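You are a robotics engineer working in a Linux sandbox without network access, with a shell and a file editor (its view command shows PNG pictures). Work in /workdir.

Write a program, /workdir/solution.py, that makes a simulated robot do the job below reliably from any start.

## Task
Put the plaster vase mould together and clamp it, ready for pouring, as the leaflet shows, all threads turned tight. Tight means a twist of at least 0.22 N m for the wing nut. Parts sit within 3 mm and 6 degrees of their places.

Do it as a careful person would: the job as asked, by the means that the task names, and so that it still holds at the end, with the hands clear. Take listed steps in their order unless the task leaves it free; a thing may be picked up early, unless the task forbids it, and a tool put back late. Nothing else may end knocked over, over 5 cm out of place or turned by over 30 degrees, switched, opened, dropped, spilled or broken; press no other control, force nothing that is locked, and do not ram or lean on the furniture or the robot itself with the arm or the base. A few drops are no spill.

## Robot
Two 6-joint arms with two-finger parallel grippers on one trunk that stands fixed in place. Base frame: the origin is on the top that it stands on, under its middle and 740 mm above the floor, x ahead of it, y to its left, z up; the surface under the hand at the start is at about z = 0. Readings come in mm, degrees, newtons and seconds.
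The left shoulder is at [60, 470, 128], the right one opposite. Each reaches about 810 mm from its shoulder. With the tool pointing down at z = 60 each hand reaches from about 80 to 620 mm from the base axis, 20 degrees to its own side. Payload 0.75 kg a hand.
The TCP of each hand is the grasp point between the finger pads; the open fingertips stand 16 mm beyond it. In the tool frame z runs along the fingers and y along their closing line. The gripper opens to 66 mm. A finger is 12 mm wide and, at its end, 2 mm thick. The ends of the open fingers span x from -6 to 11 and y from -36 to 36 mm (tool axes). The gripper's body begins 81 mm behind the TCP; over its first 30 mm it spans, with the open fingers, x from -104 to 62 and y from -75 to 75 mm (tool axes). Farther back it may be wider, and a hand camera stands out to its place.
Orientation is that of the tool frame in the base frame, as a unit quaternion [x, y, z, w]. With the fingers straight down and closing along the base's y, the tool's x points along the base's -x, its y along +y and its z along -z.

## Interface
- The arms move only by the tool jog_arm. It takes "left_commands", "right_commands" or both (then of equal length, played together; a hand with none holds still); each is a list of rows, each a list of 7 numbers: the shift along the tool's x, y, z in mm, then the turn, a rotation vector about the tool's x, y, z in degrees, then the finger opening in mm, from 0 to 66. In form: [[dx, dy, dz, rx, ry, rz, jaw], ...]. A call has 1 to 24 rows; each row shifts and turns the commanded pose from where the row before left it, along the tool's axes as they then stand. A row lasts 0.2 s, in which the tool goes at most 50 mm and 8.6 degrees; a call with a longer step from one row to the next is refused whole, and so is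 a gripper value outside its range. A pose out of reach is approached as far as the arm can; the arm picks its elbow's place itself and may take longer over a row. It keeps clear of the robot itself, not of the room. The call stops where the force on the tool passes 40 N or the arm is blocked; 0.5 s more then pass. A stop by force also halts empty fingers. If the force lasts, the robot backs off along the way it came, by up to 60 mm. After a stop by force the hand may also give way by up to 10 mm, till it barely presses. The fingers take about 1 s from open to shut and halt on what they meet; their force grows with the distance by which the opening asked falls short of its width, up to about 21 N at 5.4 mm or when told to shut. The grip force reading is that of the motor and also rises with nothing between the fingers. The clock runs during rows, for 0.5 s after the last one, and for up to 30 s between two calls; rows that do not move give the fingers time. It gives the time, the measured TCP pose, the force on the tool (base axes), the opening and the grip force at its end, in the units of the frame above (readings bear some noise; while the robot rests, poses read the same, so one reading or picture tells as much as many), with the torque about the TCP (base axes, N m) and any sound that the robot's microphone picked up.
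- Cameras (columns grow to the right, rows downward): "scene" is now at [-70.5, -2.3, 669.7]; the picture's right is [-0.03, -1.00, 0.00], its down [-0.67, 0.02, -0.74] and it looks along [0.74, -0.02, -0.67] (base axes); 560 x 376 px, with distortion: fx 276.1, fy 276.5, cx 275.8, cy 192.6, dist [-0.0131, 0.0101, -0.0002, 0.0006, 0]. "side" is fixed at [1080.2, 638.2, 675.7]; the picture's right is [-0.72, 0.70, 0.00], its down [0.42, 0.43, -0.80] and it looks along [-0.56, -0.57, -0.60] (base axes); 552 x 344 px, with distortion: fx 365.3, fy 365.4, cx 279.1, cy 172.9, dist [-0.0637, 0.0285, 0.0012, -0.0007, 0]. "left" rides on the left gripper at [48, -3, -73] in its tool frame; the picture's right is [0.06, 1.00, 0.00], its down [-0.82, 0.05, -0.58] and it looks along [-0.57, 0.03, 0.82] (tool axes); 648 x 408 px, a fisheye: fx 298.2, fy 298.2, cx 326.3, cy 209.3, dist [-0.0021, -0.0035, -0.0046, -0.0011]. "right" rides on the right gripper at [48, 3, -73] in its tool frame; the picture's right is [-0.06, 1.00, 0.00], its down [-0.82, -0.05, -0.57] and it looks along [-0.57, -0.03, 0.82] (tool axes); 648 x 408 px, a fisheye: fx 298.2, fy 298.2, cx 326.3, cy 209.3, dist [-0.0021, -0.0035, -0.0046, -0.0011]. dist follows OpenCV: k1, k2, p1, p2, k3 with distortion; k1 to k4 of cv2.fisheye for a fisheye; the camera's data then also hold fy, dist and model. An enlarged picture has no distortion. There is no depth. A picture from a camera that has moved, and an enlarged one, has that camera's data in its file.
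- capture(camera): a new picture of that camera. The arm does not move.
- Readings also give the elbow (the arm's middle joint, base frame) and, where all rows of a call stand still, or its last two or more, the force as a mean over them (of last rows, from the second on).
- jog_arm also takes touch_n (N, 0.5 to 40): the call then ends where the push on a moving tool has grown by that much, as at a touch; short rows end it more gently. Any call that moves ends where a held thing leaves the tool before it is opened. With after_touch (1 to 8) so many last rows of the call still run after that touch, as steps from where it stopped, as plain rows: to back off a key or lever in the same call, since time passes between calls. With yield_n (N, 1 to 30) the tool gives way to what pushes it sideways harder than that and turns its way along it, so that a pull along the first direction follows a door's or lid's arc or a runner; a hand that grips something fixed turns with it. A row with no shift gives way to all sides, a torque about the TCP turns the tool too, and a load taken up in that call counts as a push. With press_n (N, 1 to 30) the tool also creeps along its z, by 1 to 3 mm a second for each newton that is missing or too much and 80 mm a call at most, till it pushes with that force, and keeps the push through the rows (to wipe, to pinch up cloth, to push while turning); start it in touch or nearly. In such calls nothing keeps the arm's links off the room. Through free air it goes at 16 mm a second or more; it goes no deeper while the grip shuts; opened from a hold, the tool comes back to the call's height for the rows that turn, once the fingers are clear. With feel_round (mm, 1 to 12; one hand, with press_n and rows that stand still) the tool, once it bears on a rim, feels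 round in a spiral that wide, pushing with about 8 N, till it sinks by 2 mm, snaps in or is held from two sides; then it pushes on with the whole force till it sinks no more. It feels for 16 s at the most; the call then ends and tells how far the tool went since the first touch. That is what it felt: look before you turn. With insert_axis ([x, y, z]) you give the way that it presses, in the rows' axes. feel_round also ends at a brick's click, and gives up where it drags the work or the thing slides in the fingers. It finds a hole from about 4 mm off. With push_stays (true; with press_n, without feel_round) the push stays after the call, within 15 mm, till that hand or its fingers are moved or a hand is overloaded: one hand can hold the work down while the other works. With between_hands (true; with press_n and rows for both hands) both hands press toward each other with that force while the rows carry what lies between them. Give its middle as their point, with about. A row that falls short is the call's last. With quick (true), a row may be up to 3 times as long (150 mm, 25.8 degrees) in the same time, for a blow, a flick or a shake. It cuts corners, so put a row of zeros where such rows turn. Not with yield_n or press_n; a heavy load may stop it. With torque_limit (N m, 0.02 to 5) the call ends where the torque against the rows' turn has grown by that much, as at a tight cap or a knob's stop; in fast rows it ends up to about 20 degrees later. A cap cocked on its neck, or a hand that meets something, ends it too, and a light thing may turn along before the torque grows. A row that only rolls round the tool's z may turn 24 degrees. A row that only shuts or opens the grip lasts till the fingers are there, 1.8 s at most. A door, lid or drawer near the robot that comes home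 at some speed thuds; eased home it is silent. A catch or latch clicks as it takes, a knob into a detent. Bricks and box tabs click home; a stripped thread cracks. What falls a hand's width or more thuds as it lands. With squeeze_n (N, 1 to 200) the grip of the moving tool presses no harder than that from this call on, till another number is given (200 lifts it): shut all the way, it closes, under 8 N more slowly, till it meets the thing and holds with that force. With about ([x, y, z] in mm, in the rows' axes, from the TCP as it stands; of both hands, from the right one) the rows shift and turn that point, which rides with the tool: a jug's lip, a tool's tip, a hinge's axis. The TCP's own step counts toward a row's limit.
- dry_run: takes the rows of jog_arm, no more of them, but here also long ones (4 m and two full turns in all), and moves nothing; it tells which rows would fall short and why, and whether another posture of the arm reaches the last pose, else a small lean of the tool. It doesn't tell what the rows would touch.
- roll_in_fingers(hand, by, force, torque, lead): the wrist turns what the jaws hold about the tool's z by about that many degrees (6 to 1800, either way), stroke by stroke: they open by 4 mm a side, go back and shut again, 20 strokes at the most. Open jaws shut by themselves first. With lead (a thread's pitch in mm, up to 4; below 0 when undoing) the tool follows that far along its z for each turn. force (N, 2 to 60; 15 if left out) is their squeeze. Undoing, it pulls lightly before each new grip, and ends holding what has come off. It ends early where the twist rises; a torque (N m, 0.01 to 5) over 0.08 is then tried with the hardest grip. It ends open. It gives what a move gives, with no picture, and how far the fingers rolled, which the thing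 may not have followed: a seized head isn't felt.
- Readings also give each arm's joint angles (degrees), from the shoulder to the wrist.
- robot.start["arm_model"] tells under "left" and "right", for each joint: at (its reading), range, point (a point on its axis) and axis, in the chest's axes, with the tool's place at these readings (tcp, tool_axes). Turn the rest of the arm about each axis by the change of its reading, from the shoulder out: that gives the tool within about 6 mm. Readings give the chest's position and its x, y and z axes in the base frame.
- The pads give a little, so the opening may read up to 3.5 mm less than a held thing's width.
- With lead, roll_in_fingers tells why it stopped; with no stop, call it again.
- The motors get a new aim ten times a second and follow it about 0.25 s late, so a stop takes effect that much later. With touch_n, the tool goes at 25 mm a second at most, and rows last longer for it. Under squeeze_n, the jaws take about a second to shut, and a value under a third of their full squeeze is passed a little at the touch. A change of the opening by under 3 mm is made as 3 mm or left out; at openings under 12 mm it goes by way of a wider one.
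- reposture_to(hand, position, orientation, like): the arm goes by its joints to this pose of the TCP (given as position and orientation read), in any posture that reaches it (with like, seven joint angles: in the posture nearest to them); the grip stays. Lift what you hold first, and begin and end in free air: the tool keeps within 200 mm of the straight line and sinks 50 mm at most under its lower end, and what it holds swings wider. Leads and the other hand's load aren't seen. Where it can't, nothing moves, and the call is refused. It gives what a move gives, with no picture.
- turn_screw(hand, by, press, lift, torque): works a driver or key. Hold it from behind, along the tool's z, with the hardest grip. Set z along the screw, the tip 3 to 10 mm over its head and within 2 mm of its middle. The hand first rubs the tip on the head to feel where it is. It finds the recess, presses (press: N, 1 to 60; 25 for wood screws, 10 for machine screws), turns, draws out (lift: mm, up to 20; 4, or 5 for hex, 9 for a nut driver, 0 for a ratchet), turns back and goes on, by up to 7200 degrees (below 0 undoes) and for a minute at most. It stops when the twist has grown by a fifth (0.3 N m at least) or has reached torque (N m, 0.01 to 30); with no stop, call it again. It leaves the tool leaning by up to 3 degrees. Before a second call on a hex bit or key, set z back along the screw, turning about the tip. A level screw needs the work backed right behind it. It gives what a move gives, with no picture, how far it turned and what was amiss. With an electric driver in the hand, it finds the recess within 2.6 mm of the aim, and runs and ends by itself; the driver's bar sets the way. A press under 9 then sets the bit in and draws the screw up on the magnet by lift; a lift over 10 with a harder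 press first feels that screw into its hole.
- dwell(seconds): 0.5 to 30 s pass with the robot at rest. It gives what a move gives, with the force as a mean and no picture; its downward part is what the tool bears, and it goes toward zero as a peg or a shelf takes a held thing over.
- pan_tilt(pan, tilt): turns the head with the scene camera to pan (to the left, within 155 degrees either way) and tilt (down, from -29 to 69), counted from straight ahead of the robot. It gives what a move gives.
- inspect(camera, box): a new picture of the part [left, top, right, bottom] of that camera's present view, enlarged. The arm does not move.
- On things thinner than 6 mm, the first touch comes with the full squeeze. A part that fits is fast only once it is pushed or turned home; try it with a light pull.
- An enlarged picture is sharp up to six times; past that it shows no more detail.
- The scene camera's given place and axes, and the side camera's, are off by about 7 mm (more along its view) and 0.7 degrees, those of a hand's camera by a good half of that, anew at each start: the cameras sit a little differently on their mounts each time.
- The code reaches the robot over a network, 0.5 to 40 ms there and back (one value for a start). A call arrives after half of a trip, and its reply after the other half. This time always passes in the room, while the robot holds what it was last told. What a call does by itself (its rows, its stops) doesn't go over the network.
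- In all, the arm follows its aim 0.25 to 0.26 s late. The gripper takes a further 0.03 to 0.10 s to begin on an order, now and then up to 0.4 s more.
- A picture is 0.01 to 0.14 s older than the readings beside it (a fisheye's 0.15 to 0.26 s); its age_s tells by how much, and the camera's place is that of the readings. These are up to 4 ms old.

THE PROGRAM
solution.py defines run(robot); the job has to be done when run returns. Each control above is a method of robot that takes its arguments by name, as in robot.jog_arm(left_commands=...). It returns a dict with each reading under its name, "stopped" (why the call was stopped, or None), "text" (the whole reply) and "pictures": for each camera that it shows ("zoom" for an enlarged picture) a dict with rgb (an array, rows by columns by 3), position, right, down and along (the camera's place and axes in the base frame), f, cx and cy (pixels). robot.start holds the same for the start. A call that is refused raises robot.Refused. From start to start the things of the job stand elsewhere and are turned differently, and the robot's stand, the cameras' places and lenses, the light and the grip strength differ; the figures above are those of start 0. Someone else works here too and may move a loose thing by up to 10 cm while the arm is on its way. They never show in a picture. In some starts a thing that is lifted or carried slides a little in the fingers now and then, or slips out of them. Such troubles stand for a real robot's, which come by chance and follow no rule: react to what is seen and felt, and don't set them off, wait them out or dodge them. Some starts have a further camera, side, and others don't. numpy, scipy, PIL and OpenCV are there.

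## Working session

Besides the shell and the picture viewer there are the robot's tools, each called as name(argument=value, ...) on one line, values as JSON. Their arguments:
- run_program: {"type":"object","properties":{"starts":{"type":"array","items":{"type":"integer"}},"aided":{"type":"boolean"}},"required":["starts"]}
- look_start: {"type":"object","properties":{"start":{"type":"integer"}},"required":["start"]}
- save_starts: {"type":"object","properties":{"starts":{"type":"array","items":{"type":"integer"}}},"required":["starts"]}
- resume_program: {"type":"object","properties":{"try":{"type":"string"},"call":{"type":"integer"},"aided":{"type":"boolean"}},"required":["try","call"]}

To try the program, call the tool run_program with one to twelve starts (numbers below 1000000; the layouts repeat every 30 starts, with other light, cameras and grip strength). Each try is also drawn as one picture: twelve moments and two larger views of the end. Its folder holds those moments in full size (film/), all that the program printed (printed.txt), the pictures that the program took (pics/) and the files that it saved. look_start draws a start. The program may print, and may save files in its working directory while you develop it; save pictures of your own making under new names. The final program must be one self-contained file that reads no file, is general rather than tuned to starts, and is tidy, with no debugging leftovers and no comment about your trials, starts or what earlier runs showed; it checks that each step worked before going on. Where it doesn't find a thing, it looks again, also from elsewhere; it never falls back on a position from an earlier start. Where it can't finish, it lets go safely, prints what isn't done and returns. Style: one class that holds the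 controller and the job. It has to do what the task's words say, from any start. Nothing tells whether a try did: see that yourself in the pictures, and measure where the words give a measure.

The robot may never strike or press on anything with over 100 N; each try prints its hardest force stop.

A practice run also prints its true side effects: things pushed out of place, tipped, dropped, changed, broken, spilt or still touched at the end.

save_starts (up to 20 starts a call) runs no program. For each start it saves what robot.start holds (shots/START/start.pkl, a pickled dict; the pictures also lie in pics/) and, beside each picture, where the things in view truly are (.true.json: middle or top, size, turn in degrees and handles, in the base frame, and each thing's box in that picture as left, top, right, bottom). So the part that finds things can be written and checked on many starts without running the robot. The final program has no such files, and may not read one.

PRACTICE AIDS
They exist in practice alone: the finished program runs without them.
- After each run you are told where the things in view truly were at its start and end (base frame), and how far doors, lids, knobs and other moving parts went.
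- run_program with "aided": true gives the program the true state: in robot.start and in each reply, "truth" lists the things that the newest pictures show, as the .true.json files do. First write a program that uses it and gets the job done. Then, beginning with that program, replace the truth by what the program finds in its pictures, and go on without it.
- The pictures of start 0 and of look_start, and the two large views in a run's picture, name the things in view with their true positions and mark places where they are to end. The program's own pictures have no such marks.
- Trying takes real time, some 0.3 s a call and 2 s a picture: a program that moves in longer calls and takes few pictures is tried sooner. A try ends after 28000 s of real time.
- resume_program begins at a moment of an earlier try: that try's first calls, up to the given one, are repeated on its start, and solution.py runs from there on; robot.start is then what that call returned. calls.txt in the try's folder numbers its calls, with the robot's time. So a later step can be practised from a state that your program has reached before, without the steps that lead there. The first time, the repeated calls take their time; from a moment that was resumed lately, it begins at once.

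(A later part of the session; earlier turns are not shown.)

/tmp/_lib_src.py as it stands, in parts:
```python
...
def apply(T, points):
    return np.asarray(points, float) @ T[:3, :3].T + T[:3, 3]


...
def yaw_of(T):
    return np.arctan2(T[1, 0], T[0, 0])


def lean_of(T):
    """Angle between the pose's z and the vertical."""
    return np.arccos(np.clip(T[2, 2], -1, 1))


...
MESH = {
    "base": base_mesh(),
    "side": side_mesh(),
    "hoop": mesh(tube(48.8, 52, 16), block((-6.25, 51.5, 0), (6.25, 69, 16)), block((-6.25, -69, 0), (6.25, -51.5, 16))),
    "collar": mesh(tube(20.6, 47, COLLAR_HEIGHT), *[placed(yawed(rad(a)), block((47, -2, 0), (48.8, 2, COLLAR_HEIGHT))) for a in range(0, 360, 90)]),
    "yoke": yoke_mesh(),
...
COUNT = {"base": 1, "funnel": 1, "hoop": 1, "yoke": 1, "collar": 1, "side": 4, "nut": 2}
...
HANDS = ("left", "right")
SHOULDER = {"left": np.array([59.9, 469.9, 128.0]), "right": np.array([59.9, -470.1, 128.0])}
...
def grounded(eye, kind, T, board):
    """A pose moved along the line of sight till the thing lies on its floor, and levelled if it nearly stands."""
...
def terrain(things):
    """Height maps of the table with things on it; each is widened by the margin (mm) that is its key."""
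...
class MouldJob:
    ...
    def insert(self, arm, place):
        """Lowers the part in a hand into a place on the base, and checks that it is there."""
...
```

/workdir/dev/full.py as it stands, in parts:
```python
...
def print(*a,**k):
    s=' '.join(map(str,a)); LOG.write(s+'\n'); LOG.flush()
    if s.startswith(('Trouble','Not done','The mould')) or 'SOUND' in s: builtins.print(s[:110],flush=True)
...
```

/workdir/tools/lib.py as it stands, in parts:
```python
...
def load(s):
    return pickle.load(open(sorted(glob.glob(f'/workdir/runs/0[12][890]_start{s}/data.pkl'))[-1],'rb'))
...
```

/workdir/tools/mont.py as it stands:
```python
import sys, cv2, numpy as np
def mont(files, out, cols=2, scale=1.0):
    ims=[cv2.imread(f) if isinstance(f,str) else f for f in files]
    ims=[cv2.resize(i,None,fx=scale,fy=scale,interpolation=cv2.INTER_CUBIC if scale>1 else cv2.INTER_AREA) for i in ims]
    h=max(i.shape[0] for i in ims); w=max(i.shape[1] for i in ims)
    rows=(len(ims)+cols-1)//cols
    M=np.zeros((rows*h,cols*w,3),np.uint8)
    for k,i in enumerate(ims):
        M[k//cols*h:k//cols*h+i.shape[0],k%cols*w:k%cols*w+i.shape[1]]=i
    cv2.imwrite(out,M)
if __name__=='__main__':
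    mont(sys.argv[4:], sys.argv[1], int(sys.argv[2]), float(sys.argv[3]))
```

```bash
cd /workdir && cat src/62_handle.py src/64_steps.py src/70_run.py
```

```text
    def find_near(self, arm, thing, reach):
        """Corrects a loose thing's pose from the hand's camera; gives the pose as that camera sees it."""
        view = self.look_at(arm, thing, reach)
        middle = pose(None, apply(thing.pose, MESH[thing.kind].middle))
        nut, turn = thing.kind == "nut", {"nut": 15, "side": 7}.get(thing.kind, 3)
        variants = [thing.pose @ yawed(rad(a)) for a in (-20, 0, 20)] if nut else [raised(thing.pose, z) for z in (-4, 0, 4)]
        guesses = [middle @ yawed(rad(a)) @ inv(middle) @ T for T in variants for a in (-turn, 0, turn)]
        found = locate(view, thing.kind, guesses, reach, self.bodies(thing, self.fixtures[1]), 0.2 if nut else 0.03)
        if found.score < NEAR_SEEN:
            raise Trouble(f"the {thing.kind} isn't where it was")
        thing.pose = grounded(view.pose[:3, 3], thing.kind, found.pose, self.board)
        if nut:
            thing.pose, found.pose = unrolled(thing.pose), unrolled(found.pose)
        return found.pose

    def find_held(self, arm, view):
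        """Finds how the thing in a hand lies between the fingers; it may have slid or turned there."""
        thing, tool = arm.load, self.tool(arm)
        pads, others = tool @ pose(None, (3, 0, 10)), self.bodies(thing)
        changes = [np.eye(4), raised(np.eye(4), 3), raised(np.eye(4), 6)]
        changes += [pose(rot(axis, rad(sign * turn))) for turn in (9, 18, 30, 45) for sign in (1, -1)
                    for axis in ("yzx" if thing.kind == "nut" else "y")]
        best = Record(score=0.0)
        for change in changes:
            guess = pads @ change @ inv(pads) @ tool @ inv(arm.grip.tool)
            found = track(view, MESH[thing.kind], guess, (3, 3, 3, 0.1, 0.1, 0.1), others)
            best = max(best, found, key=lambda found: found.score)
            if best.score > (0.68 if thing.kind == "nut" else SEEN):
                break
        if best.score < NEAR_SEEN:
            raise Trouble(f"the {thing.kind} isn't seen in the hand")
        thing.pose, arm.grip.tool = best.pose, inv(best.pose) @ tool

    def held_points(self, arm):
        return apply(self.tool(arm) @ inv(arm.grip.tool), MESH[arm.load.kind].points)

    def find_mould(self, view):
        """The base's pose as a hand's camera sees it."""
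        spread = (3, 3, 2, 0.008, 0.008, 0.02)
        found = track(view, MESH["base"], self.base.pose, spread, self.bodies(self.base), 600)
        whole = fit([view], self.mould(), found.pose, spread, self.bodies(self.base, *self.seated), (8, 5, 3), self.base.pose, 600)
        if max(found.score * min(found.share / 0.08, 1), whole.score) < NEAR_SEEN:
            raise Trouble("the mould isn't where it was")
        return whole.pose

    def look_over_mould(self, arm, thing):
        self.call("dwell", seconds=0.5)
        points = self.held_points(arm) if thing is arm.load else apply(thing.pose, MESH[thing.kind].points)
        return self.look(arm, np.vstack([points, apply(self.base.pose, MESH["base"].points)]))

    def check_over_mould(self, arm):
        """Measures the thing in the hand and the mould in one picture; gives the base's pose."""
        view = self.look_over_mould(arm, arm.load)
        self.find_held(arm, view)
        return self.find_mould(view)

    # ------------------------------------------------------------ handling

    def reach_for(self, thing, choose):
        """Brings a hand over a thing, as the move that choose gives asks; gives the move and the tool's pose for the grip."""
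        move = None
        for _ in range(4):
            move = move or choose()
            if move is None:
                raise Trouble(f"no hand can take the {thing.kind} where it has to go")
            arm, before = move.arm, thing.pose
            self.make_way(arm)
            arm.jaw, self.attempt = 66.0, (arm, thing.kind, alike(GRIPS[thing.kind], move.grip))
            self.travel(arm, backed(thing.pose @ move.grip.tool, STAND_OFF))
            self.call("dwell", seconds=0.5)
            seen = self.find_near(arm, thing, 20)
            tools, ground = np.array([before, thing.pose]) @ move.grip.tool, self.ground(thing)
            costs = strain(arm, tools) + room_costs(arm, tools, move.grip.opening, ground)
            if not costs[1] < costs[0] + 2.5:
                move = None
            elif norm(offset(tools[1], tools[0]) * (1, 1, 1, 50, 50, 50)) < 20:
                return move, seen @ move.grip.tool
        raise Trouble(f"the {thing.kind} can't be taken")

    def grasp(self, arm, goal, grip):
        arm.jaw = float(grip.opening)
        self.settle(arm, backed(goal, 20), 2.5)
        self.settle(arm, goal, 1.5)
        self.set_jaw(arm, 0)
        if not -4.5 < arm.opening - grip.width < 4 or arm.opening < 0.8:
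            self.let_go(arm, grip.opening)
            raise Trouble("the fingers have not closed on the thing")

    def pick(self, thing, goals):
        """Lifts a thing with the hand and the grip that suit its way to the goals."""
        move, goal = self.reach_for(thing, lambda: next_move(self.arms, thing.kind, thing.pose, goals, self.ground(thing), self.board))
        arm = move.arm
        self.grasp(arm, goal, move.grip)
        arm.load, arm.grip, arm.origin = thing, move.grip, goal
        self.glide(arm, raised(goal, 25), stride=6, free=False)
        self.call("dwell", seconds=0.5)
        self.find_held(arm, self.look(arm, self.held_points(arm)))
        return arm

    def let_go(self, arm, opening, back=STAND_OFF):
        """Eases off, opens the fingers and draws back."""
        arm.wanted, arm.way = arm.q.copy(), np.zeros(6)
        self.follow(arm, [arm.wanted.copy()], free=False)
        self.set_jaw(arm, opening)
        arm.load = None
        self.glide(arm, backed(self.tool(arm), back))

    def set_down(self, arm, target):
        """Puts what a hand holds on the board."""
        thing = arm.load
        self.travel(arm, raised(target, 25) @ arm.grip.tool)
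        self.call("dwell", seconds=0.5)
        self.find_held(arm, self.look(arm, self.held_points(arm)))
        self.settle(arm, raised(target, 7) @ arm.grip.tool, 1.5)
        self.glide(arm, raised(target, -3.5) @ arm.grip.tool, stride=3, free=False)
        thing.pose = target
        self.let_go(arm, arm.grip.opening)

    def start_thread(self, arm, on_rod):
        """Turns a nut that lies on its rod, pulls lightly and tells whether the thread holds it."""
        turned = [on_rod @ yawed(rad(-a)) for a in range(25, 301, 25)]
        self.glide(arm, *[raised(T, -4) @ arm.grip.tool for T in turned], free=False)
        self.glide(arm, raised(turned[-1], 7) @ arm.grip.tool, stride=3, free=False)
        base = self.check_over_mould(arm)
        return apply(inv(base), arm.load.pose[:3, 3])[2] < SEAT["nut"][0] + 1.5

    def insert(self, arm, place):
        """Lowers the part in a hand into a place on the base, and checks that it is there."""
        thing = arm.load
        hover, entry = (place @ pose(None, shift) for shift in APPROACH[thing.kind])
        for _ in range(4):
            self.travel(arm, self.base.pose @ hover @ arm.grip.tool)
            base = self.check_over_mould(arm)
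            tool, ground = (self.base.pose @ place @ arm.grip.tool)[None], self.ground(thing)
            if not strain(arm, tool)[0] + seating_costs(arm, thing.kind, self.base.pose @ place, tool, arm.grip.width, ground)[0] < 12:
                raise Trouble(f"the {thing.kind} has turned in the fingers")
            point = apply(inv(arm.grip.tool), MESH[thing.kind].middle * (1, 1, 0))
            self.settle(arm, base @ entry @ arm.grip.tool, 0.6 if thing.kind in ("nut", "funnel") else 0.9, point)
            self.press(arm, base @ place @ arm.grip.tool, 4 if thing.kind == "nut" else 7, 1.5)
            base = self.check_over_mould(arm)
            if misfit(thing.kind, thing.pose, base @ place) < 1 and (thing.kind != "nut" or self.start_thread(arm, base @ place)):
                return
            rise = hover[2, 3] - place[2, 3]
            self.glide(arm, raised(self.tool(arm), rise), stride=4)
        raise Trouble(f"the {thing.kind} doesn't go into its seat")

    def seat(self, arm, target):
        """Puts the part in a hand into the mould and checks that it stays there."""
        thing, place = arm.load, inv(self.base.pose) @ target
        if thing.kind == "nut":
            place = place @ yawed(true_joints(arm, target @ arm.grip.tool)[5] + rad(150))
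        self.insert(arm, place)
        if thing.kind == "nut":
            self.let_go(arm, self.CLEAR_OF_WINGS, 5)
        else:
            self.let_go(arm, arm.grip.opening)
            view = self.look_over_mould(arm, thing)
            base = self.find_mould(view)
            found = track(view, MESH[thing.kind], base @ place, (2, 2, 2, 0.04, 0.04, 0.04), self.bodies(thing))
            if found.score < NEAR_SEEN or misfit(thing.kind, found.pose, base @ place) > 1:
                raise Trouble(f"the {thing.kind} doesn't sit right")
        thing.pose, thing.tight = self.base.pose @ place, thing.kind != "nut"
        self.forget(thing)
        self.seated.append(thing)

    def stroke(self, arm, step):
        """Turns a nut by its wings as far as the wrist goes; tells whether it has become tight."""
        self.set_jaw(arm, self.BETWEEN_WINGS)
        self.roll(arm, rad(4), 3)
        friction, tight = arm.moment[2], False
        while not tight and arm.wanted[5] < self.STROKE_END - rad(5):
            if self.roll(arm, self.STROKE_END - arm.wanted[5], step, torque_limit=0.12):
                for _ in range(8):
                    self.roll(arm, rad(4), 3)
                    if tight := arm.moment[2] - friction > self.TIGHT:
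                        break
        self.roll(arm, rad(-12), 7)
        self.set_jaw(arm, self.CLEAR_OF_WINGS)
        return tight

    def find_on_rod(self, arm, nut):
        """Measures a nut's height and turn on its rod; gives its pose as the hand's camera sees it, and the way left to the yoke."""
        view = self.look_over_mould(arm, nut)
        base, place = self.find_mould(view), inv(self.base.pose) @ nut.pose
        guesses = [base @ raised(place, z) @ yawed(rad(a)) for a in range(0, 180, 10) for z in (0, -2.5)]
        found = locate(view, "nut", guesses, 3, self.bodies(nut), 0.02, 6)
        seen = inv(base) @ found.pose
        if found.score < NEAR_SEEN or norm(seen[:2, 3] - place[:2, 3]) > 2.5:
            self.forget(nut)
            raise Trouble("the nut isn't on its rod")
        nut.pose = self.base.pose @ yawed(yaw_of(seen), (*place[:2, 3], seen[2, 3]))
        return base @ inv(self.base.pose) @ nut.pose, seen[2, 3] - YOKE_SEAT - YOKE_HEIGHT

    def tighten(self, nut):
        """Runs a started nut down its rod till it is tight."""
        def astride(arm, T, near):
            """The tool's pose with a finger on each side of the wings, and the wrist's roll within a quarter turn of near."""
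            tool = pose(T[:3, :3] @ DOWNWARD, (*T[:2, 3], T[2, 3] + 21))
            roll = true_joints(arm, tool)[5]
            return tool @ yawed(near + wrapped(roll - near, np.pi) - roll) @ pose(None, (-2, 0, 0))

        arm = min(self.arms, key=lambda arm: strain(arm, astride(arm, nut.pose, 0)[None])[0] + norm(self.tool(arm)[:3, 3] - nut.pose[:3, 3]) / 100)
        if norm(self.tool(arm)[:3, 3] - nut.pose[:3, 3]) > 40:
            self.make_way(arm)
            arm.jaw = self.CLEAR_OF_WINGS
            self.travel(arm, raised(astride(arm, nut.pose, 0), 25))
        tight = False
        for _ in range(8):
            seen, left = self.find_on_rod(arm, nut)
            if tight and left < 2.8:
                nut.tight = True
                return self.glide(arm, backed(self.tool(arm), STAND_OFF))
            if tight:
                raise Trouble("the nut is stuck above the yoke")
            goal = astride(arm, seen, rad(-30))
            self.roll(arm, true_joints(arm, goal)[5] - arm.wanted[5], 22)
            self.settle(arm, goal, 1.2)
            for k in range(4):
                if k:
                    self.roll(arm, rad(-188), 22)
                if tight := self.stroke(arm, 18 if left - 0.63 * k > 3 else 9):
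                    break
        raise Trouble("the nut doesn't become tight")

    # ------------------------------------------------------------ the steps

    def carry(self, thing, goals):
        """Takes a thing to one of the goals, by way of the board if it needs another grip or the other hand."""
        for _ in range(6):
            arm = self.pick(thing, goals)
            move = next_move(self.arms, thing.kind, thing.pose, goals, self.ground(thing), self.board, arm)
            if move is None:
                raise Trouble(f"the {thing.kind} lies badly in the hand")
            if move.last and goals.seats:
                return self.seat(arm, move.target)
            self.set_down(arm, move.target)
            if move.last:
                return None
        raise Trouble(f"the {thing.kind} doesn't come right")

    def fit_part(self, kind):
        """Takes the handiest loose part of a kind into the mould."""
        goals = seats_for(kind, self.base.pose, self.seated)
        moves = [(next_move(self.arms, kind, thing.pose, goals, self.ground(thing), self.board), thing)
                 for thing in self.loose if thing.kind == kind]
        if not any(move for move, _ in moves):
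            raise Trouble(f"no {kind} is within reach")
        self.carry(min((pair for pair in moves if pair[0]), key=lambda pair: pair[0].cost)[1], goals)

    def draw_base(self):
        """Makes one pull that brings the base nearer to the hands, or clears its way."""
        things = [thing for thing in self.things(self.base) if thing.kind != "board"]
        plan = plan_drag(self.arms, self.base.pose, self.board, things)
        if plan is None:
            raise Trouble("the base can't be brought within reach")
        for thing in [thing for thing, hit in zip(things, plan.hits) if hit and thing.kind in COUNT]:
            trail = [Record(kind="base", pose=yawed(yaw, (x, y, BOARD_TOP))) for x, y, yaw in plan.trail]
            places = free_places(thing.kind, self.board, terrain(self.things(thing) + trail))
            return self.carry(thing, Record(poses=places, costs=np.zeros(len(places)), lift=30, seats=False))
        rod, way, length = plan.pulls[0]
        shift, askew = radial(np.degrees(way), length + 6), lean_of(self.base.pose) > 0
        move, goal = self.reach_for(self.base, lambda: grip_for_pull(self.arms, self.base.pose, rod, shift, self.ground()))
        self.grasp(move.arm, goal, move.grip)
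        self.base = None
        self.glide(move.arm, shifted(goal, shift), stride=7, free=False)
        self.let_go(move.arm, 50)
        self.glide(move.arm, raised(self.tool(move.arm), 30), stride=15)
        self.survey(dragged=True)
        for arm in self.arms if askew else []:
            arm.errors = None

    def advance(self):
        """Does the next thing that is to be done; tells whether the mould is ready."""
        self.survey()
        if self.base is None:
            raise Trouble("the base isn't in sight")
        for arm in self.arms:
            if arm.errors is None:
                self.make_way(arm)
                self.calibrate(arm)
        if len(self.seated) == len(self.ORDER):
            return True
        kind = self.ORDER[len(self.seated)]
        if self.missing(kind) or (not self.seated and any(map(self.missing, COUNT))):
            self.look_around()
        if not self.seated and rod_strain(self.arms, np.array([[*self.base.pose[:2, 3], yaw_of(self.base.pose)]]))[0] > 8:
            self.draw_base()
            return False
        if all(part.tight for part in self.seated):
            self.fit_part(kind)
        if not self.seated[-1].tight:
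            self.tighten(self.seated[-1])
        return False

    def free_hands(self):
        """Puts back what the hands hold where they took it, and draws them clear."""
        for arm in self.arms:
            thing = arm.load
            if thing and arm.opening > 1:
                self.travel(arm, raised(arm.origin, 25))
                self.glide(arm, arm.origin, stride=4, free=False)
                self.let_go(arm, arm.grip.opening)
            elif self.tool(arm)[2, 3] < 200:
                self.let_go(arm, min(max(arm.jaw, arm.opening + 10), 66))
            arm.load = None
            if thing:
                self.forget(thing)

    def work(self):
        """Goes on step by step; after a trouble it frees the hands, looks anew and tries another way."""
        for arm in self.arms:
            self.take_charge(arm)
        troubles, troubled = 0, False
        for _ in range(80):
            try:
                if troubled:
                    self.free_hands()
                troubled, self.attempt = False, None
                if troubles >= self.PATIENCE or self.advance():
                    break
            except (Trouble, self.robot.Refused) as trouble:
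                print(f"Trouble: {trouble}.")
                troubles, troubled = troubles + 1, True
                if self.attempt:
                    arm, kind, grips = self.attempt
                    arm.mishaps[kind] += 2 * grips
        left = self.ORDER[sum(part.tight for part in self.seated):]
        print("Not done: " + ", ".join(left) + "." if left else "The mould is together and clamped.")


def run(robot):
    MouldJob(robot).work()
```

```bash
cd /workdir && cat dev/base.py dev/full.py dev/test_plan.py; cat tools/mk.sh tools/tr.sh tools/lg.sh tools/tp.sh; cat /tmp/fm.py; nproc
```

```text
import pickle, time, base64, io
np.set_printoptions(precision=1, suppress=True, linewidth=200)
SHOTS=[0]; VERBOSE=True
def deg(d): return np.r_[d[:3],np.degrees(d[3:])]
_fit=fit; _locate=locate
def shot(view,items,name):
    im=np.clip(view.rgb,0,255).astype(np.uint8)[...,::-1].copy()
    for b,T,others in items:
        e=edge_points(view,b,T,others,400)
        for p,o in zip(project(view,apply(T,e.points)),e.outline):
            cv2.circle(im,tuple(int(round(x*16)) for x in p),14,(0,255,0) if o else (255,0,255),-1,cv2.LINE_AA,4)
    cv2.imwrite(f'{name}.jpg',im,[cv2.IMWRITE_JPEG_QUALITY,88])
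def traced(name,show=lambda *a,**k:''):
    old=getattr(MouldJob,name)
    def new(self,*a,**k):
        print(f'[{self.clock:.0f}] {name}',*[x.hand if hasattr(x,'hand') else x.kind if hasattr(x,'kind') else x if isinstance(x,(str,int)) else '' for x in a],flush=True)
        return old(self,*a,**k)
    setattr(MouldJob,name,new)
_note=MouldJob.note
def note(self,reply):
    self.clock=reply.get('clock',getattr(self,'clock',0)); self.calls=getattr(self,'calls',-1)+1; self.reply=reply
    if reply.get('stopped'): print('   STOPPED',reply['stopped'])
    for k in reply:
        if 'sound' in k or 'heard' in k:
            if reply[k]: print('   SOUND',reply[k])
    if 'truth' in reply: self.truth=reply['truth']
    return _note(self,reply)
MouldJob.note=note
_look=MouldJob.look
def look(self,arm,points):
    v=_look(self,arm,points); SHOTS[0]+=1; v.n=SHOTS[0]; v.items=[]
    pickle.dump(dict(pic=self.reply['pictures']['zoom'],pose=v.pose,tool=self.tool(arm),opening=arm.opening,things=[(t.kind,t.pose) for t in self.things()],truth=getattr(self,'truth',None)),open(f'v{v.n:03d}.pkl','wb'))
    return v
MouldJob.look=look
def logged(view,body,T0,r,others):
    if hasattr(view,'n'):
        kind=next((k for k,m in MESH.items() if m is body),'mould')
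        print(f'   v{view.n} {kind} score {r.score:.2f} share {r.share:.2f} moved {deg(offset(r.pose,T0))}',flush=True)
        view.items=[i for i in view.items if i[0] is not body]+[(body,r.pose,others)]; shot(view,view.items,f'v{view.n:03d}')
DEPTH=[0]
def locate(view,kind,guesses,reach,others=(),*a,**k):
    DEPTH[0]+=1; r=_locate(view,kind,guesses,reach,others,*a,**k); DEPTH[0]-=1
    logged(view,MESH[kind],guesses[len(guesses)//2],r,others); return r
def checkpoint(job,name):
    pickle.dump({k:v for k,v in vars(job).items() if k not in('robot','reply','truth')},open(f'cp_{name}.pkl','wb')); print(f'CHECKPOINT {name} call {job.calls}')
def restore(job,blob):
    vars(job).update(pickle.loads(base64.b64decode(blob)))
    for t in job.seated: t.tight=getattr(t,'tight',True)
    for a in job.arms: a.mishaps=getattr(a,'mishaps',{k:0*GRIPS[k].cost for k in GRIPS})
    job.note(job.robot.start); job.calls-=1
_track=track
def track(view,body,T,spread,others,*a,**k):
    r=_track(view,body,T,spread,others,*a,**k)
    if r.score>getattr(view,'best',{}).get(id(body),0): view.best={**getattr(view,'best',{}),id(body):r.score+.03}; logged(view,body,T,r,others)
    return r
_misfit=misfit
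def misfit(kind,T,seat):
    m=_misfit(kind,T,seat); M=pose(None,MESH[kind].middle); print(f'   misfit {m:.2f}',deg(offset(inv(seat@M)@T@M,np.eye(4)))); return m
_settle=MouldJob.settle
def settle(self,arm,goal,within=1,point=(3,0,10)):
    c=self.calls; _settle(self,arm,goal,within,point)
    if within<1.2 or self.calls-c>5: print(f'   settle {self.calls-c} calls, left',apply(self.tool(arm),point)-apply(goal,point))
MouldJob.settle=settle
_setjaw=MouldJob.set_jaw
def set_jaw(self,arm,o,**k):
    _setjaw(self,arm,o,**k)
    if o==0: print('   closed',arm.opening,self.reply[arm.hand+'_grasp_force'])
MouldJob.set_jaw=set_jaw
_next=next_move
def next_move(arms,kind,start,*a):
    t=time.time(); m=_next(arms,kind,start,*a)
    if len(a)<4 and m and time.time()-t<3 and not VERBOSE: return m
    print('   plan',kind,m and f'{m.arm.hand} cost {m.cost:.1f} n{m.count} lean {np.degrees(np.pi-lean_of(start@m.grip.tool)):.0f}/{np.degrees(np.pi-lean_of(m.target@m.grip.tool)):.0f} w{m.grip.width:.0f} at {m.grip.tool[:3,3]} to {m.target[:3,3]}',f'{time.time()-t:.1f}s'); return m
def begin(robot):
    job=MouldJob(robot)
    if 'BLOB' in globals():
        restore(job,BLOB); return job
    for arm in job.arms: job.take_charge(arm)
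    job.survey()
    for arm in job.arms:
        job.measure_mount(arm); job.calibrate(arm); job.park(arm)
    checkpoint(job,'cal'); return job
def true_of(job,word,near):
    c=[t for t in job.truth if t['name'].endswith(word)]
    t=min(c,key=lambda t:norm(np.array(t['centre'])-near)) if c else None
    return t and (t['centre'],t['yaw'],t.get('tilt'))
_roll=MouldJob.roll
def roll(self,arm,angle,step,**k):
    r=_roll(self,arm,angle,step,**k)
    if 0<angle<.1 or r: print('   roll q %.0f M %.2f'%(np.degrees(arm.q[5]),arm.moment[2]),r)
    return r
MouldJob.roll=roll
_onrod=MouldJob.find_on_rod
def find_on_rod(self,arm,nut):
    r=_onrod(self,arm,nut); print('   on rod, left %.1f'%r[1]); return r
MouldJob.find_on_rod=find_on_rod
for _n in ('draw_base','fit_part','tighten','look_around','calibrate','set_down'): traced(_n)
_adv=MouldJob.advance
def advance(self):
    if self.base: 
        self.steps=getattr(self,'steps',0)+1; checkpoint(self,self.steps)
    return _adv(self)
MouldJob.advance=advance
_fm=MouldJob.find_missing
def find_missing(self,view):
    n={id(t) for t in self.things()}; _fm(self,view)
    new=[f'{t.kind[:2]}({t.pose[0,3]:.0f},{t.pose[1,3]:.0f},{np.degrees(yaw_of(t.pose)):.0f}/{np.degrees(lean_of(t.pose)):.0f})' for t in self.things() if id(t) not in n]
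    if new: print('   new',*new)
    if any(map(self.missing,COUNT)): print('   MISSING',[k for k in COUNT if self.missing(k)])
MouldJob.find_missing=find_missing
_ov=MouldJob.overview
def overview(self):
    v=_ov(self); SHOTS[0]+=1; v.n=SHOTS[0]; v.items=[]; v.quiet=True
    self.last_view=None
    pickle.dump(dict(rgb=np.clip(v.rgb,0,255).astype(np.uint8),pose=v.pose,f=v.f,centre=v.centre,grey=v.grey,things=[(t.kind,t.pose) for t in self.things()]),open(f'v{v.n:03d}.pkl','wb'))
    return v
MouldJob.overview=overview
_logged=logged
def logged(view,body,T0,r,others):
    if getattr(view,'quiet',False) and r.score>.62 and any(m is body for m in MESH.values()): return
    _logged(view,body,T0,r,others)
_gp=grip_for_pull
def grip_for_pull(arms,base,rod,shift,ground):
    m=_gp(arms,base,rod,shift,ground); print('   pull',rod,shift,m and (m.arm.hand,round(m.cost,1),round(np.degrees(np.pi-lean_of(base@m.grip.tool))))); return m
import builtins,sys,traceback
LOG=open('log.txt','w'); SHORT=[]
def print(*a,**k):
    s=' '.join(map(str,a)); LOG.write(s+'\n'); LOG.flush()
    if s.startswith(('Trouble','Not done','The mould')) or 'SOUND' in s: builtins.print(s[:110],flush=True)
def run(robot):
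    job=MouldJob(robot)
    if 'BLOB' in globals():
        restore(job,BLOB); job.take_charge=lambda arm:None
        del job.take_charge; MouldJob.take_charge=lambda self,arm:None
    job.work()
import sys,time,re; sys.path.insert(0,'/workdir/tools')
from lib import *
arms=[Record(hand=h,zeros=np.zeros(6),stand=np.eye(4),mishaps={k:0*GRIPS[k].cost for k in GRIPS}) for h in HANDS]
for s in map(int,sys.argv[1:]):
    cam,board,th=pickle.load(open(f'found/found{s}.pkl','rb')); t0=time.time()
    things=[Record(kind=k,pose=grounded(cam[:3,3],k,T,board) if k in COUNT else T) for k,T in [('board',board)]+th]
    base=[t for t in things if t.kind=='base'][0]; base.pose=yawed(yaw_of(base.pose),(*base.pose[:2,3],12))
    log=[]
    at=np.array([[*base.pose[:2,3],yaw_of(base.pose)]])
    if rod_strain(arms,at)[0]>8:
        oth=[t for t in things if t.kind not in('board','base')]
        d=plan_drag(arms,base.pose,board,oth)
        log.append(f'DRAG {[(int(r),round(np.degrees(w)),l) for r,w,l in d.pulls]}->({d.at[0]:.0f},{d.at[1]:.0f},{np.degrees(d.at[2]):.0f}) m{d.merit:.0f} {[t.kind for t,h in zip(oth,d.hits) if h]} {time.time()-t0:.0f}s')
        for t,h in zip(oth,d.hits):
            if h and t.kind in COUNT:
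                g=terrain([o for o in things if o is not t]); P=free_places(t.kind,board,terrain([o for o in things if o is not t]+[Record(kind='base',pose=yawed(a[2],(*a[:2],12))) for a in d.trail]))
                m=next_move(arms,t.kind,t.pose,Record(poses=P,costs=np.zeros(len(P)),lift=30,seats=False),g,board)
                log.append(f'clear {t.kind} {m and round(m.cost,1)}')
                if m: t.pose=m.target
        base.pose=yawed(d.at[2],(*d.at[:2],12))
    seated=[]
    for kind in ['side']*4+['hoop','collar','yoke','nut','nut','funnel']:
        goals=seats_for(kind,base.pose,seated); opts=[]
        for t in things:
            if t.kind==kind and not any(t is x for x in seated):
                g=terrain([o for o in things if o is not t]); m=next_move(arms,kind,t.pose,goals,g,board)
                if m: opts.append((m.cost,t,m,g))
        if not opts: log.append(f'FAIL {kind}'); continue
        c,t,m,g=min(opts,key=lambda o:o[0]); msg=f'{kind[:2]}{c:.0f}:'
        for _ in range(5):
            msg+=m.arm.hand[0].upper()+f'{np.degrees(np.pi-lean_of(t.pose@m.grip.tool)):.0f}/{np.degrees(np.pi-lean_of(m.target@m.grip.tool)):.0f}'+('s' if kind=='side' and m.grip.width<15 else '')
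            t.pose=m.target
            if m.last: break
            m=next_move(arms,kind,t.pose,goals,g,board)
        if kind=='nut': t.pose=raised(t.pose,-15)
        seated.append(t); log.append(msg)
    print(s,f"{time.time()-t0:.0f}s"," ".join(l for l in log if "-v" in sys.argv[0] or not re.match(r"..\d:",l)),flush=True)
cd /workdir; cat src/*.py dev/base.py > solution.py
if [ -n "$2" ]; then echo "BLOB='$(base64 -w0 $2)'" >> solution.py; fi
cat dev/$1.py >> solution.py; python3 -m py_compile solution.py
# context of each trouble
for r in "$@"; do echo "=== $r"; grep -v "roll q\|base score 0.[6-9]\|STOPPED\|CHECKP\|mould score 0.[6-9]" /workdir/runs/$r/log.txt | sed 's/  */ /g' | grep -B${B:-5} "^Trouble" | grep -v "^--" | cut -c1-125; done
# usage: lg.sh rundir from_pattern
awk -v p="$2" 'f||$0~p{f=1;print}' /workdir/runs/$1/log.txt | grep -v "roll q\|base score\|on rod\|STOPPED.*torque" | sed 's/  */ /g' | cut -c1-${3:-140}
export OMP_NUM_THREADS=1 OPENBLAS_NUM_THREADS=1; python3 dev/test_plan.py $(seq 0 14) > /tmp/o1 2>&1 & python3 dev/test_plan.py $(seq 15 29) > /tmp/o2 2>&1; wait; cat /tmp/o1 /tmp/o2 | cut -c1-330
import sys,re,time; sys.path.insert(0,'/workdir/tools')
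from lib import *
def setup(run,n):
    d=pickle.load(open(f'runs/{run}/v{n:03d}.pkl','rb')); v=view_of(d['pic']); v.pose=d['pose']; v.blockers=[(hand_mesh(d['opening']),d['tool'])]
    th=d['things']; B=[T for k,T in th if k=='base'][0]
    i=[k for k,T in th].index('base'); seated=[];loose=[]
    for k,T in th[i+1:]:
        L=inv(B)@T; (seated if k in SEAT and norm(L[:2,3])<(79 if k=='nut' else .01) and L[2,3]>20 and lean_of(T)<1e-4 else loose).append((k,T))
    whole=mesh(*[placed(inv(B)@T,(MESH[k].points,MESH[k].faces)) for k,T in [('base',B)]+[s for s in seated if s[0]!='nut']])
    nx=f'runs/{run}/v{n+1:03d}.pkl'
    if os.path.exists(nx): # pose of the held thing after its fit
        t2=pickle.load(open(nx,'rb'))['things']
        if len(t2)==len(th): loose=[(k,T) for (k,T),(k0,T0) in zip(t2[i+1:],th[i+1:]) if not any(T0 is s[1] for s in seated)]
    return v,B,whole,[(MESH[k],T) for k,T in seated],[(MESH[k],T) for k,T in loose]
def A(v,B,whole,seated,loose):
    spread=(3,3,2,.008,.008,.02)
    f=track(v,MESH['base'],B,spread,seated+loose,600); return fit([v],whole,f.pose,spread,loose,(8,5,3),B,600)
def Bm(v,B,whole,seated,loose):
    spread=(4,4,3,.02,.02,.03)
    starts=[track(v,MESH['base'],B,spread,seated+loose,600).pose,B,*slide(v,whole,[B@yawed(rad(a)) for a in (-2,0,2)],9,loose,2)]
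    fits=[fit([v],whole,T,spread,loose,(16,11,8,5,3),B,600) for T in starts]
    return max(fits,key=lambda f:f.score),[round(f.score,2) for f in fits]
if __name__=='__main__':
  for run in sys.argv[1:]:
    ns=sorted({int(m) for m in re.findall(r'v(\d+) base score',open(f'runs/{run}/log.txt').read())})
    ns=[n for n in ns if n>18]; big=0; ds=[]
    for n in ns:
        S=setup(run,n); a=A(*S); t=time.time(); b,sc=Bm(*S); t=time.time()-t
        d=apply(b.pose,(0,0,110))-apply(a.pose,(0,0,110)); ds.append(norm(d))
        if norm(d)>1.2: print(run,n,'A %.2f B %.2f'%(a.score,b.score),sc,'diff',d.round(1),'B moved',(apply(b.pose,(0,0,110))-apply(S[1],(0,0,110))).round(1),np.degrees(offset(b.pose,S[1])[3:]).round(1),'%.1fs'%t)
    print(run,len(ns),'median diff %.2f'%np.median(ds))
2
```

```bash
cd /workdir && cat > /tmp/n.py <<'E'
import sys; sys.path.insert(0,'/workdir/tools')
from lib import *
for s in range(30):
    cam,board,th=pickle.load(open(f'found/found{s}.pkl','rb'))
    out=[]
    for k,T in th:
        if k=='nut':
            l=np.degrees(lean_of(T)); roll=np.degrees(np.arcsin(T[2,0]))
            out.append(f'({T[0,3]:.0f},{T[1,3]:.0f} lean {l:.0f} roll {roll:.0f} ax {np.degrees(np.arctan2(T[1,2],T[0,2])):.0f})' if l>20 else f'({T[0,3]:.0f},{T[1,3]:.0f} up)')
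    b=[T for k,T in th if k=='base'][0]
    print(s,f'base({b[0,3]:.0f},{b[1,3]:.0f},{np.degrees(yaw_of(b)):.0f})',*out)
E
python3 /tmp/n.py; ls found | head -3; cat tools/lib.py | head -40
```

```text
0 base(405,-23,11) (473,168 lean 91 roll -1 ax -148) (604,2 lean 92 roll -2 ax 95)
1 base(426,-89,18) (319,49 lean 91 roll -1 ax 121) (491,412 lean 84 roll 22 ax -163)
2 base(418,-74,90) (289,-21 lean 88 roll -0 ax -70) (397,106 up)
3 base(432,-23,91) (408,232 up) (644,41 lean 79 roll -23 ax -147)
4 base(425,-18,28) (277,373 lean 123 roll -7 ax -161) (613,122 lean 91 roll 0 ax -176)
5 base(420,-20,-6) (456,181 lean 91 roll 0 ax -88) (353,461 lean 80 roll -17 ax -53)
6 base(551,-183,87) (311,81 lean 87 roll -3 ax 97) (452,408 lean 78 roll 24 ax -138)
7 base(413,12,75) (414,169 lean 91 roll -1 ax 97) (641,29 lean 87 roll 18 ax 41)
8 base(419,-30,158) (600,327 lean 90 roll 1 ax -17) (441,459 lean 84 roll -22 ax -15)
9 base(433,-44,90) (323,55 lean 93 roll -1 ax 107) (626,61 lean 91 roll -2 ax -138)
10 base(421,2,163) (341,116 lean 89 roll 3 ax 46) (409,277 lean 91 roll 2 ax -164)
11 base(595,31,90) (324,152 lean 89 roll -13 ax 75) (424,488 lean 86 roll 20 ax 159)
12 base(423,-43,25) (414,114 lean 91 roll 0 ax -171) (434,440 lean 83 roll 20 ax -103)
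13 base(437,-32,90) (290,283 lean 64 roll 6 ax -3) (407,398 lean 120 roll 1 ax 122)
14 base(427,-53,90) (304,57 lean 89 roll 1 ax -8) (360,-202 lean 89 roll -0 ax -49)
15 base(421,25,90) (320,91 lean 90 roll 1 ax 156) (347,433 lean 89 roll -1 ax 177)
16 base(415,-7,155) (404,148 up) (558,21 lean 90 roll -1 ax 37)
17 base(404,-93,95) (384,55 lean 90 roll 0 ax -68) (476,151 lean 91 roll 1 ax -90)
18 base(416,-49,90) (418,98 lean 90 roll -17 ax 174) (388,172 lean 85 roll -21 ax 102)
19 base(402,-42,13) (314,101 lean 90 roll -0 ax -36) (413,401 lean 80 roll 23 ax -129)
20 base(403,-47,88) (472,183 lean 90 roll 1 ax -90) (413,148 up)
21 base(382,-98,89) (323,32 lean 89 roll -1 ax 59) (413,90 lean 91 roll 3 ax -167)
22 base(429,24,90) (435,166 lean 89 roll -1 ax 108) (371,470 lean 90 roll -16 ax -98)
23 base(425,42,26) (548,160 lean 90 roll -0 ax 85) (530,492 lean 88 roll 24 ax -180)
24 base(395,-212,97) (410,208 lean 90 roll 0 ax 70) (593,33 lean 92 roll -1 ax 122)
25 base(422,-80,90) (311,-17 lean 90 roll 1 ax -99) (457,101 lean 90 roll 0 ax -33)
26 base(387,-140,80) (414,67 lean 89 roll 17 ax -46) (613,110 lean 90 roll -22 ax 71)
27 base(399,-41,113) (612,23 lean 91 roll -1 ax 117) (609,-37 lean 89 roll -1 ax 96)
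28 base(433,-19,91) (600,90 lean 90 roll 1 ax 75) (616,-116 lean 89 roll -0 ax 117)
29 base(417,-111,152) (394,73 lean 89 roll 0 ax -62) (426,158 lean 91 roll -2 ax -134)
found0.pkl
found1.pkl
found10.pkl
import glob, pickle, sys, json, os
sys.path.insert(0,'/workdir/tools')
from mont import mont
_src=''.join(open(f).read() for f in sorted(glob.glob('/workdir/src/*.py')))
open('/tmp/_lib_src.py','w').write(_src)
exec(compile(_src,'/tmp/_lib_src.py','exec'))
np.set_printoptions(precision=2, suppress=True, linewidth=200)
def draw(view, items, img=None, scale=1, others=()):
    im=cv2.resize(np.clip(view.rgb,0,255).astype(np.uint8)[...,::-1].copy(),None,fx=scale,fy=scale,interpolation=cv2.INTER_CUBIC) if img is None else img
    for k,(b,T) in enumerate(items):
        e=edge_points(view,b,T,others,500)
        for p,o in zip(project(view,apply(T,e.points)),e.outline):
            cv2.circle(im,tuple(int(round(((x+.5)*scale-.5)*16)) for x in p),12,(0,255,0) if o else (255,0,255),-1,cv2.LINE_AA,4)
    return im
def calib(make, P, names, obs, iters=8, spread=(30,30,30,.2,.2,.2), span=4, verbose=True):
    "joint fit of shape parameters and a pose per observation; obs: list of [view, T]"
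    for it in range(iters):
        m=make(P); dm=[]
        for n in names:
            Q=dict(P); Q[n]+=0.05; dm.append((make(Q).points-m.points)/0.05)
        N=len(names); H=np.zeros((N+6*len(obs),)*2); g=np.zeros(len(H)); sc=[]
        for k,o in enumerate(obs):
            v,T=o[:2]
            e=edge_points(v,m,T,(),900); px,nr=edge_frames(v,T,e); gap,w=nearest_steps(v,px,nr,span)
            J=pixel_motion(v,T,e.points,nr); ed=m.edges[e.edge]
            S=np.stack([np.sum(((d[ed[:,0]]*(1-e.part)+d[ed[:,1]]*e.part)@T[:3,:3].T)*J[:,:3],1) for d in dm],1)
            sc.append(np.mean(np.sqrt(w)*np.exp(-(gap/1.5)**2)))
            w=w/(1+(gap/(span/2.5))**2)**2
            A=np.c_[S,J]; ix=np.r_[np.arange(N),N+6*k+np.arange(6)]
            H[np.ix_(ix,ix)]+=A.T@(A*w[:,None]); g[ix]+=A.T@(w*gap)
        H+=np.diag(np.r_[np.ones(N)*3,np.tile(1/np.array(spread)**2,len(obs))])
        d=np.linalg.solve(H,g)
        for n,x in zip(names,d): P[n]+=x
        for k,o in enumerate(obs): o[1]=nudged(o[1],d[N+6*k:N+6*k+6])
    if verbose: print({n:round(float(P[n]),2) for n in names}, np.round(sc,2))
    return P
def rectify(view,T,u0,u1,v0,v1,s=6,grid=10):
    "picture of the plane z=0 of frame T"
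    u,v=np.meshgrid(np.arange(u0,u1,1/s),np.arange(v1,v0,-1/s))
    im=np.clip(sample(view.rgb,project(view,apply(T,np.dstack([u,v,0*u])))),0,255).astype(np.uint8)[...,::-1].copy()
```

```bash
cd /workdir && for r in 041_start2 041_start13 041_start22; do echo == $r; awk '/fit_part nut/{f=1}f' runs/$r/log.txt | grep -v "roll q\|base score\|on rod\|STOPPED.*torque\|mould score\|settle" | sed 's/  */ /g' | cut -c1-130 | grep "plan\|Trouble\|closed\|fit_part\|set_down\|CHECK" | tail -28; done
```

```text
== 041_start2
[914] fit_part nut
 plan nut None 7.3s
 plan nut right cost 10.2 n2 lean 36/36 w12 at [-21. 0.3 23.2] to [ 487.2 -444.7 12.1] 0.9s
 plan nut right cost 10.2 n2 lean 36/36 w12 at [-21. 0.3 23.2] to [ 487.2 -444.7 12.1] 0.9s
 closed 11.2 33.1
 plan nut right cost 8.0 n2 lean 35/36 w12 at [-21.4 -0.7 23.2] to [ 487.2 -444.7 12.1] 0.4s
[945] set_down right 
 plan nut right cost 0.8 n1 lean 0/0 w17 at [ 1.5 0. 18.5] to [ 367.6 -221.2 146.2] 0.0s
 closed 15.8 33.3
 plan nut right cost 0.8 n1 lean 0/1 w17 at [ 2.2 0.1 18.9] to [ 367.6 -221.2 146.2] 0.0s
CHECKPOINT 13 call 775
[1187] fit_part nut
 plan nut None 8.0s
Trouble: no nut is within reach.
CHECKPOINT 14 call 784
[1187] fit_part nut
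 plan nut None 7.8s
Trouble: no nut is within reach.
CHECKPOINT 15 call 792
[1187] fit_part nut
 plan nut None 8.2s
Trouble: no nut is within reach.
== 041_start13
 closed 0.0 24.3
Trouble: the fingers have not closed on the thing.
CHECKPOINT 10 call 806
[1258] fit_part nut
 plan nut left cost 30.3 n3 lean 29/30 w12 at [-16. 12.3 15.5] to [610.1 63.3 20.5] 4.0s
 plan nut left cost 30.3 n3 lean 29/30 w12 at [-16. 12.3 15.5] to [610.1 63.3 20.5] 3.9s
 closed 11.2 32.6
 plan nut left cost 27.4 n3 lean 30/36 w12 at [-16.8 10. 17.1] to [610.1 63.3 20.5] 3.9s
[1291] set_down left 
 plan nut right cost 20.1 n2 lean 52/48 w12 at [18.4 10. 19.2] to [ 371.6 -390. 12.1] 2.2s
 closed 0.0 25.6
Trouble: the fingers have not closed on the thing.
CHECKPOINT 11 call 861
[1353] fit_part nut
 plan nut None 0.4s
Trouble: no nut is within reach.
CHECKPOINT 12 call 869
[1353] fit_part nut
 plan nut None 0.4s
Trouble: no nut is within reach.
CHECKPOINT 13 call 875
[1353] fit_part nut
 plan nut None 0.3s
Trouble: no nut is within reach.
CHECKPOINT 14 call 881
[1353] fit_part nut
 plan nut None 0.4s
Trouble: no nut is within reach.
== 041_start22
[1249] set_down left 
 plan nut right cost 22.0 n3 lean 22/22 w12 at [-14.6 10.4 13.3] to [ 368.2 -326.9 20.5] 6.6s
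 plan nut right cost 22.0 n3 lean 15/15 w12 at [-13.8 10.4 12.2] to [ 368.2 -326.9 20.5] 7.1s
 closed 12.1 33.0
 plan nut right cost 19.6 n3 lean 15/14 w12 at [-11.4 14.3 11.4] to [ 368.2 -326.9 20.5] 6.7s
[1322] set_down right 
 plan nut right cost 14.2 n2 lean 52/48 w12 at [-18.4 10. 19.2] to [ 368.2 -337.8 12.1] 1.2s
 closed 0.0 25.4
Trouble: the fingers have not closed on the thing.
CHECKPOINT 14 call 864
[1384] fit_part nut
 plan nut right cost 14.1 n2 lean 52/48 w12 at [18.4 10. 19.2] to [ 413.2 -337.7 12.1] 1.2s
 plan nut right cost 14.1 n2 lean 52/48 w12 at [18.4 10. 19.2] to [ 413.2 -337.7 12.1] 1.2s
 closed 11.6 32.9
 plan nut right cost 10.3 n2 lean 53/45 w12 at [18.9 8.9 19.7] to [ 368.2 -337.8 12.1] 0.5s
[1409] set_down right 
 plan nut right cost 2.4 n1 lean 0/0 w17 at [ 1.5 0. 18.5] to [416.8 -75.7 146.2] 0.0s
 closed 15.8 33.0
 plan nut right cost 2.0 n1 lean 1/1 w17 at [ 2.7 -0.1 18.6] to [416.8 -75.7 146.2] 0.0s
Trouble: the right arm was stopped: stopped in row 3 (right hand): the held thing left the tool; the commanded pose is now the mea
CHECKPOINT 15 call 1029
CHECKPOINT 16 call 1058
[1695] fit_part funnel
 plan funnel left cost 2.1 n1 lean 29/30 w54 at [ 7. 4. 55.] to [422. 2.2 120.2] 0.1s
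 plan funnel left cost 2.1 n1 lean 29/30 w54 at [ 7. 4. 55.] to [422. 2.2 120.2] 0.1s
 closed 52.0 33.0
 plan funnel left cost 1.1 n1 lean 30/30 w54 at [ 7.8 4.6 55.7] to [422. 2.2 120.2] 0.1s
CHECKPOINT 17 call 1103
```

```bash
cd /workdir && cat > /tmp/n.py <<'E'
import sys; sys.path.insert(0,'/workdir/tools')
from lib import *
for s in range(30):
    cam,board,th=pickle.load(open(f'found/found{s}.pkl','rb'))
    out=[]
    for k,T in th:
        if k in COUNT and k!='base':
            T=grounded(cam[:3,3],k,T,board); m=apply(T,MESH[k].middle)
            d=min(norm(m[:2]-SHOULDER[h][:2]) for h in HANDS); l=np.degrees(lean_of(T))
            if d>640 or (k not in('nut','funnel') and l>8): out.append(f'{k}({m[0]:.0f},{m[1]:.0f},{m[2]:.0f} d{d:.0f}'+(f' lean {l:.0f})' if l>8 else ')'))
    print(s,*out)
E
python3 /tmp/n.py
```

```text
0 side(601,-57,50 d681) nut(604,13,20 d711 lean 92)
1
2
3 nut(634,35,10 d720 lean 79)
4 side(614,-17,50 d715) nut(603,121,21 d646 lean 91)
5 side(588,-40,50 d681)
6 side(582,10,50 d696)
7 nut(646,36,12 d729 lean 87)
8
9 side(230,-335,18 d217 lean 90) side(594,-85,50 d659) nut(620,53,20 d698 lean 91)
10 side(571,-75,50 d646) side(589,25,50 d691)
11
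12 side(596,-96,50 d654)
13 hoop(617,-32,20 d709)
14
15 side(588,89,50 d652)
16 nut(567,27,21 d673 lean 90)
17 hoop(591,47,20 d679) side(581,-64,50 d661)
18
19
20 hoop(612,-35,20 d703) side(251,-322,18 d242 lean 90)
21
22
23 side(249,-244,18 d294 lean 90) side(583,51,50 d670)
24 side(612,-77,50 d678) nut(588,42,20 d680 lean 92)
25 hoop(593,-31,20 d691)
26 nut(615,120,21 d656 lean 90)
27 nut(608,33,20 d701 lean 91) nut(607,-26,21 d704 lean 89)
28 side(607,-32,50 d701) nut(607,101,20 d660 lean 90) nut(614,-107,21 d663 lean 89)
29 hoop(585,58,20 d668)
```

```bash
cd /workdir && cat > tools/plan_view.py <<'E'
import sys; sys.path.insert(0,'/workdir/tools')
from lib import *
def layout(s):
    cam,board,th=pickle.load(open(f'/workdir/found/found{s}.pkl','rb'))
    things=[Record(kind=k,pose=grounded(cam[:3,3],k,T,board) if k in COUNT else T) for k,T in [('board',board)]+th]
    return board,things
def top(things,label=''):
    h=terrain(things)[0][40:360,110:690]
    im=cv2.applyColorMap(np.clip(h*1.7,0,255).astype(np.uint8)[::-1,::-1].copy(),cv2.COLORMAP_TURBO)
    cv2.putText(im,label,(4,16),0,0.55,(255,255,255),1)
    for hnd in HANDS:
        for r in (600,700): cv2.circle(im,(int(690-(SHOULDER[hnd][1]+800)/2),int(360-SHOULDER[hnd][0]/2)),r//2,(200,200,200),1)
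    return im
if __name__=='__main__':
    ims=[top(layout(s)[1],str(s)) for s in map(int,sys.argv[1:])]
    while len(ims)%3: ims.append(0*ims[0])
    cv2.imwrite('/workdir/view/a.png',np.vstack([np.hstack(ims[i:i+3]) for i in range(0,len(ims),3)]))
E
python3 tools/plan_view.py 8 17 21 26 29 27 4 9 20 23 3 7
```

```text
(no output)
```

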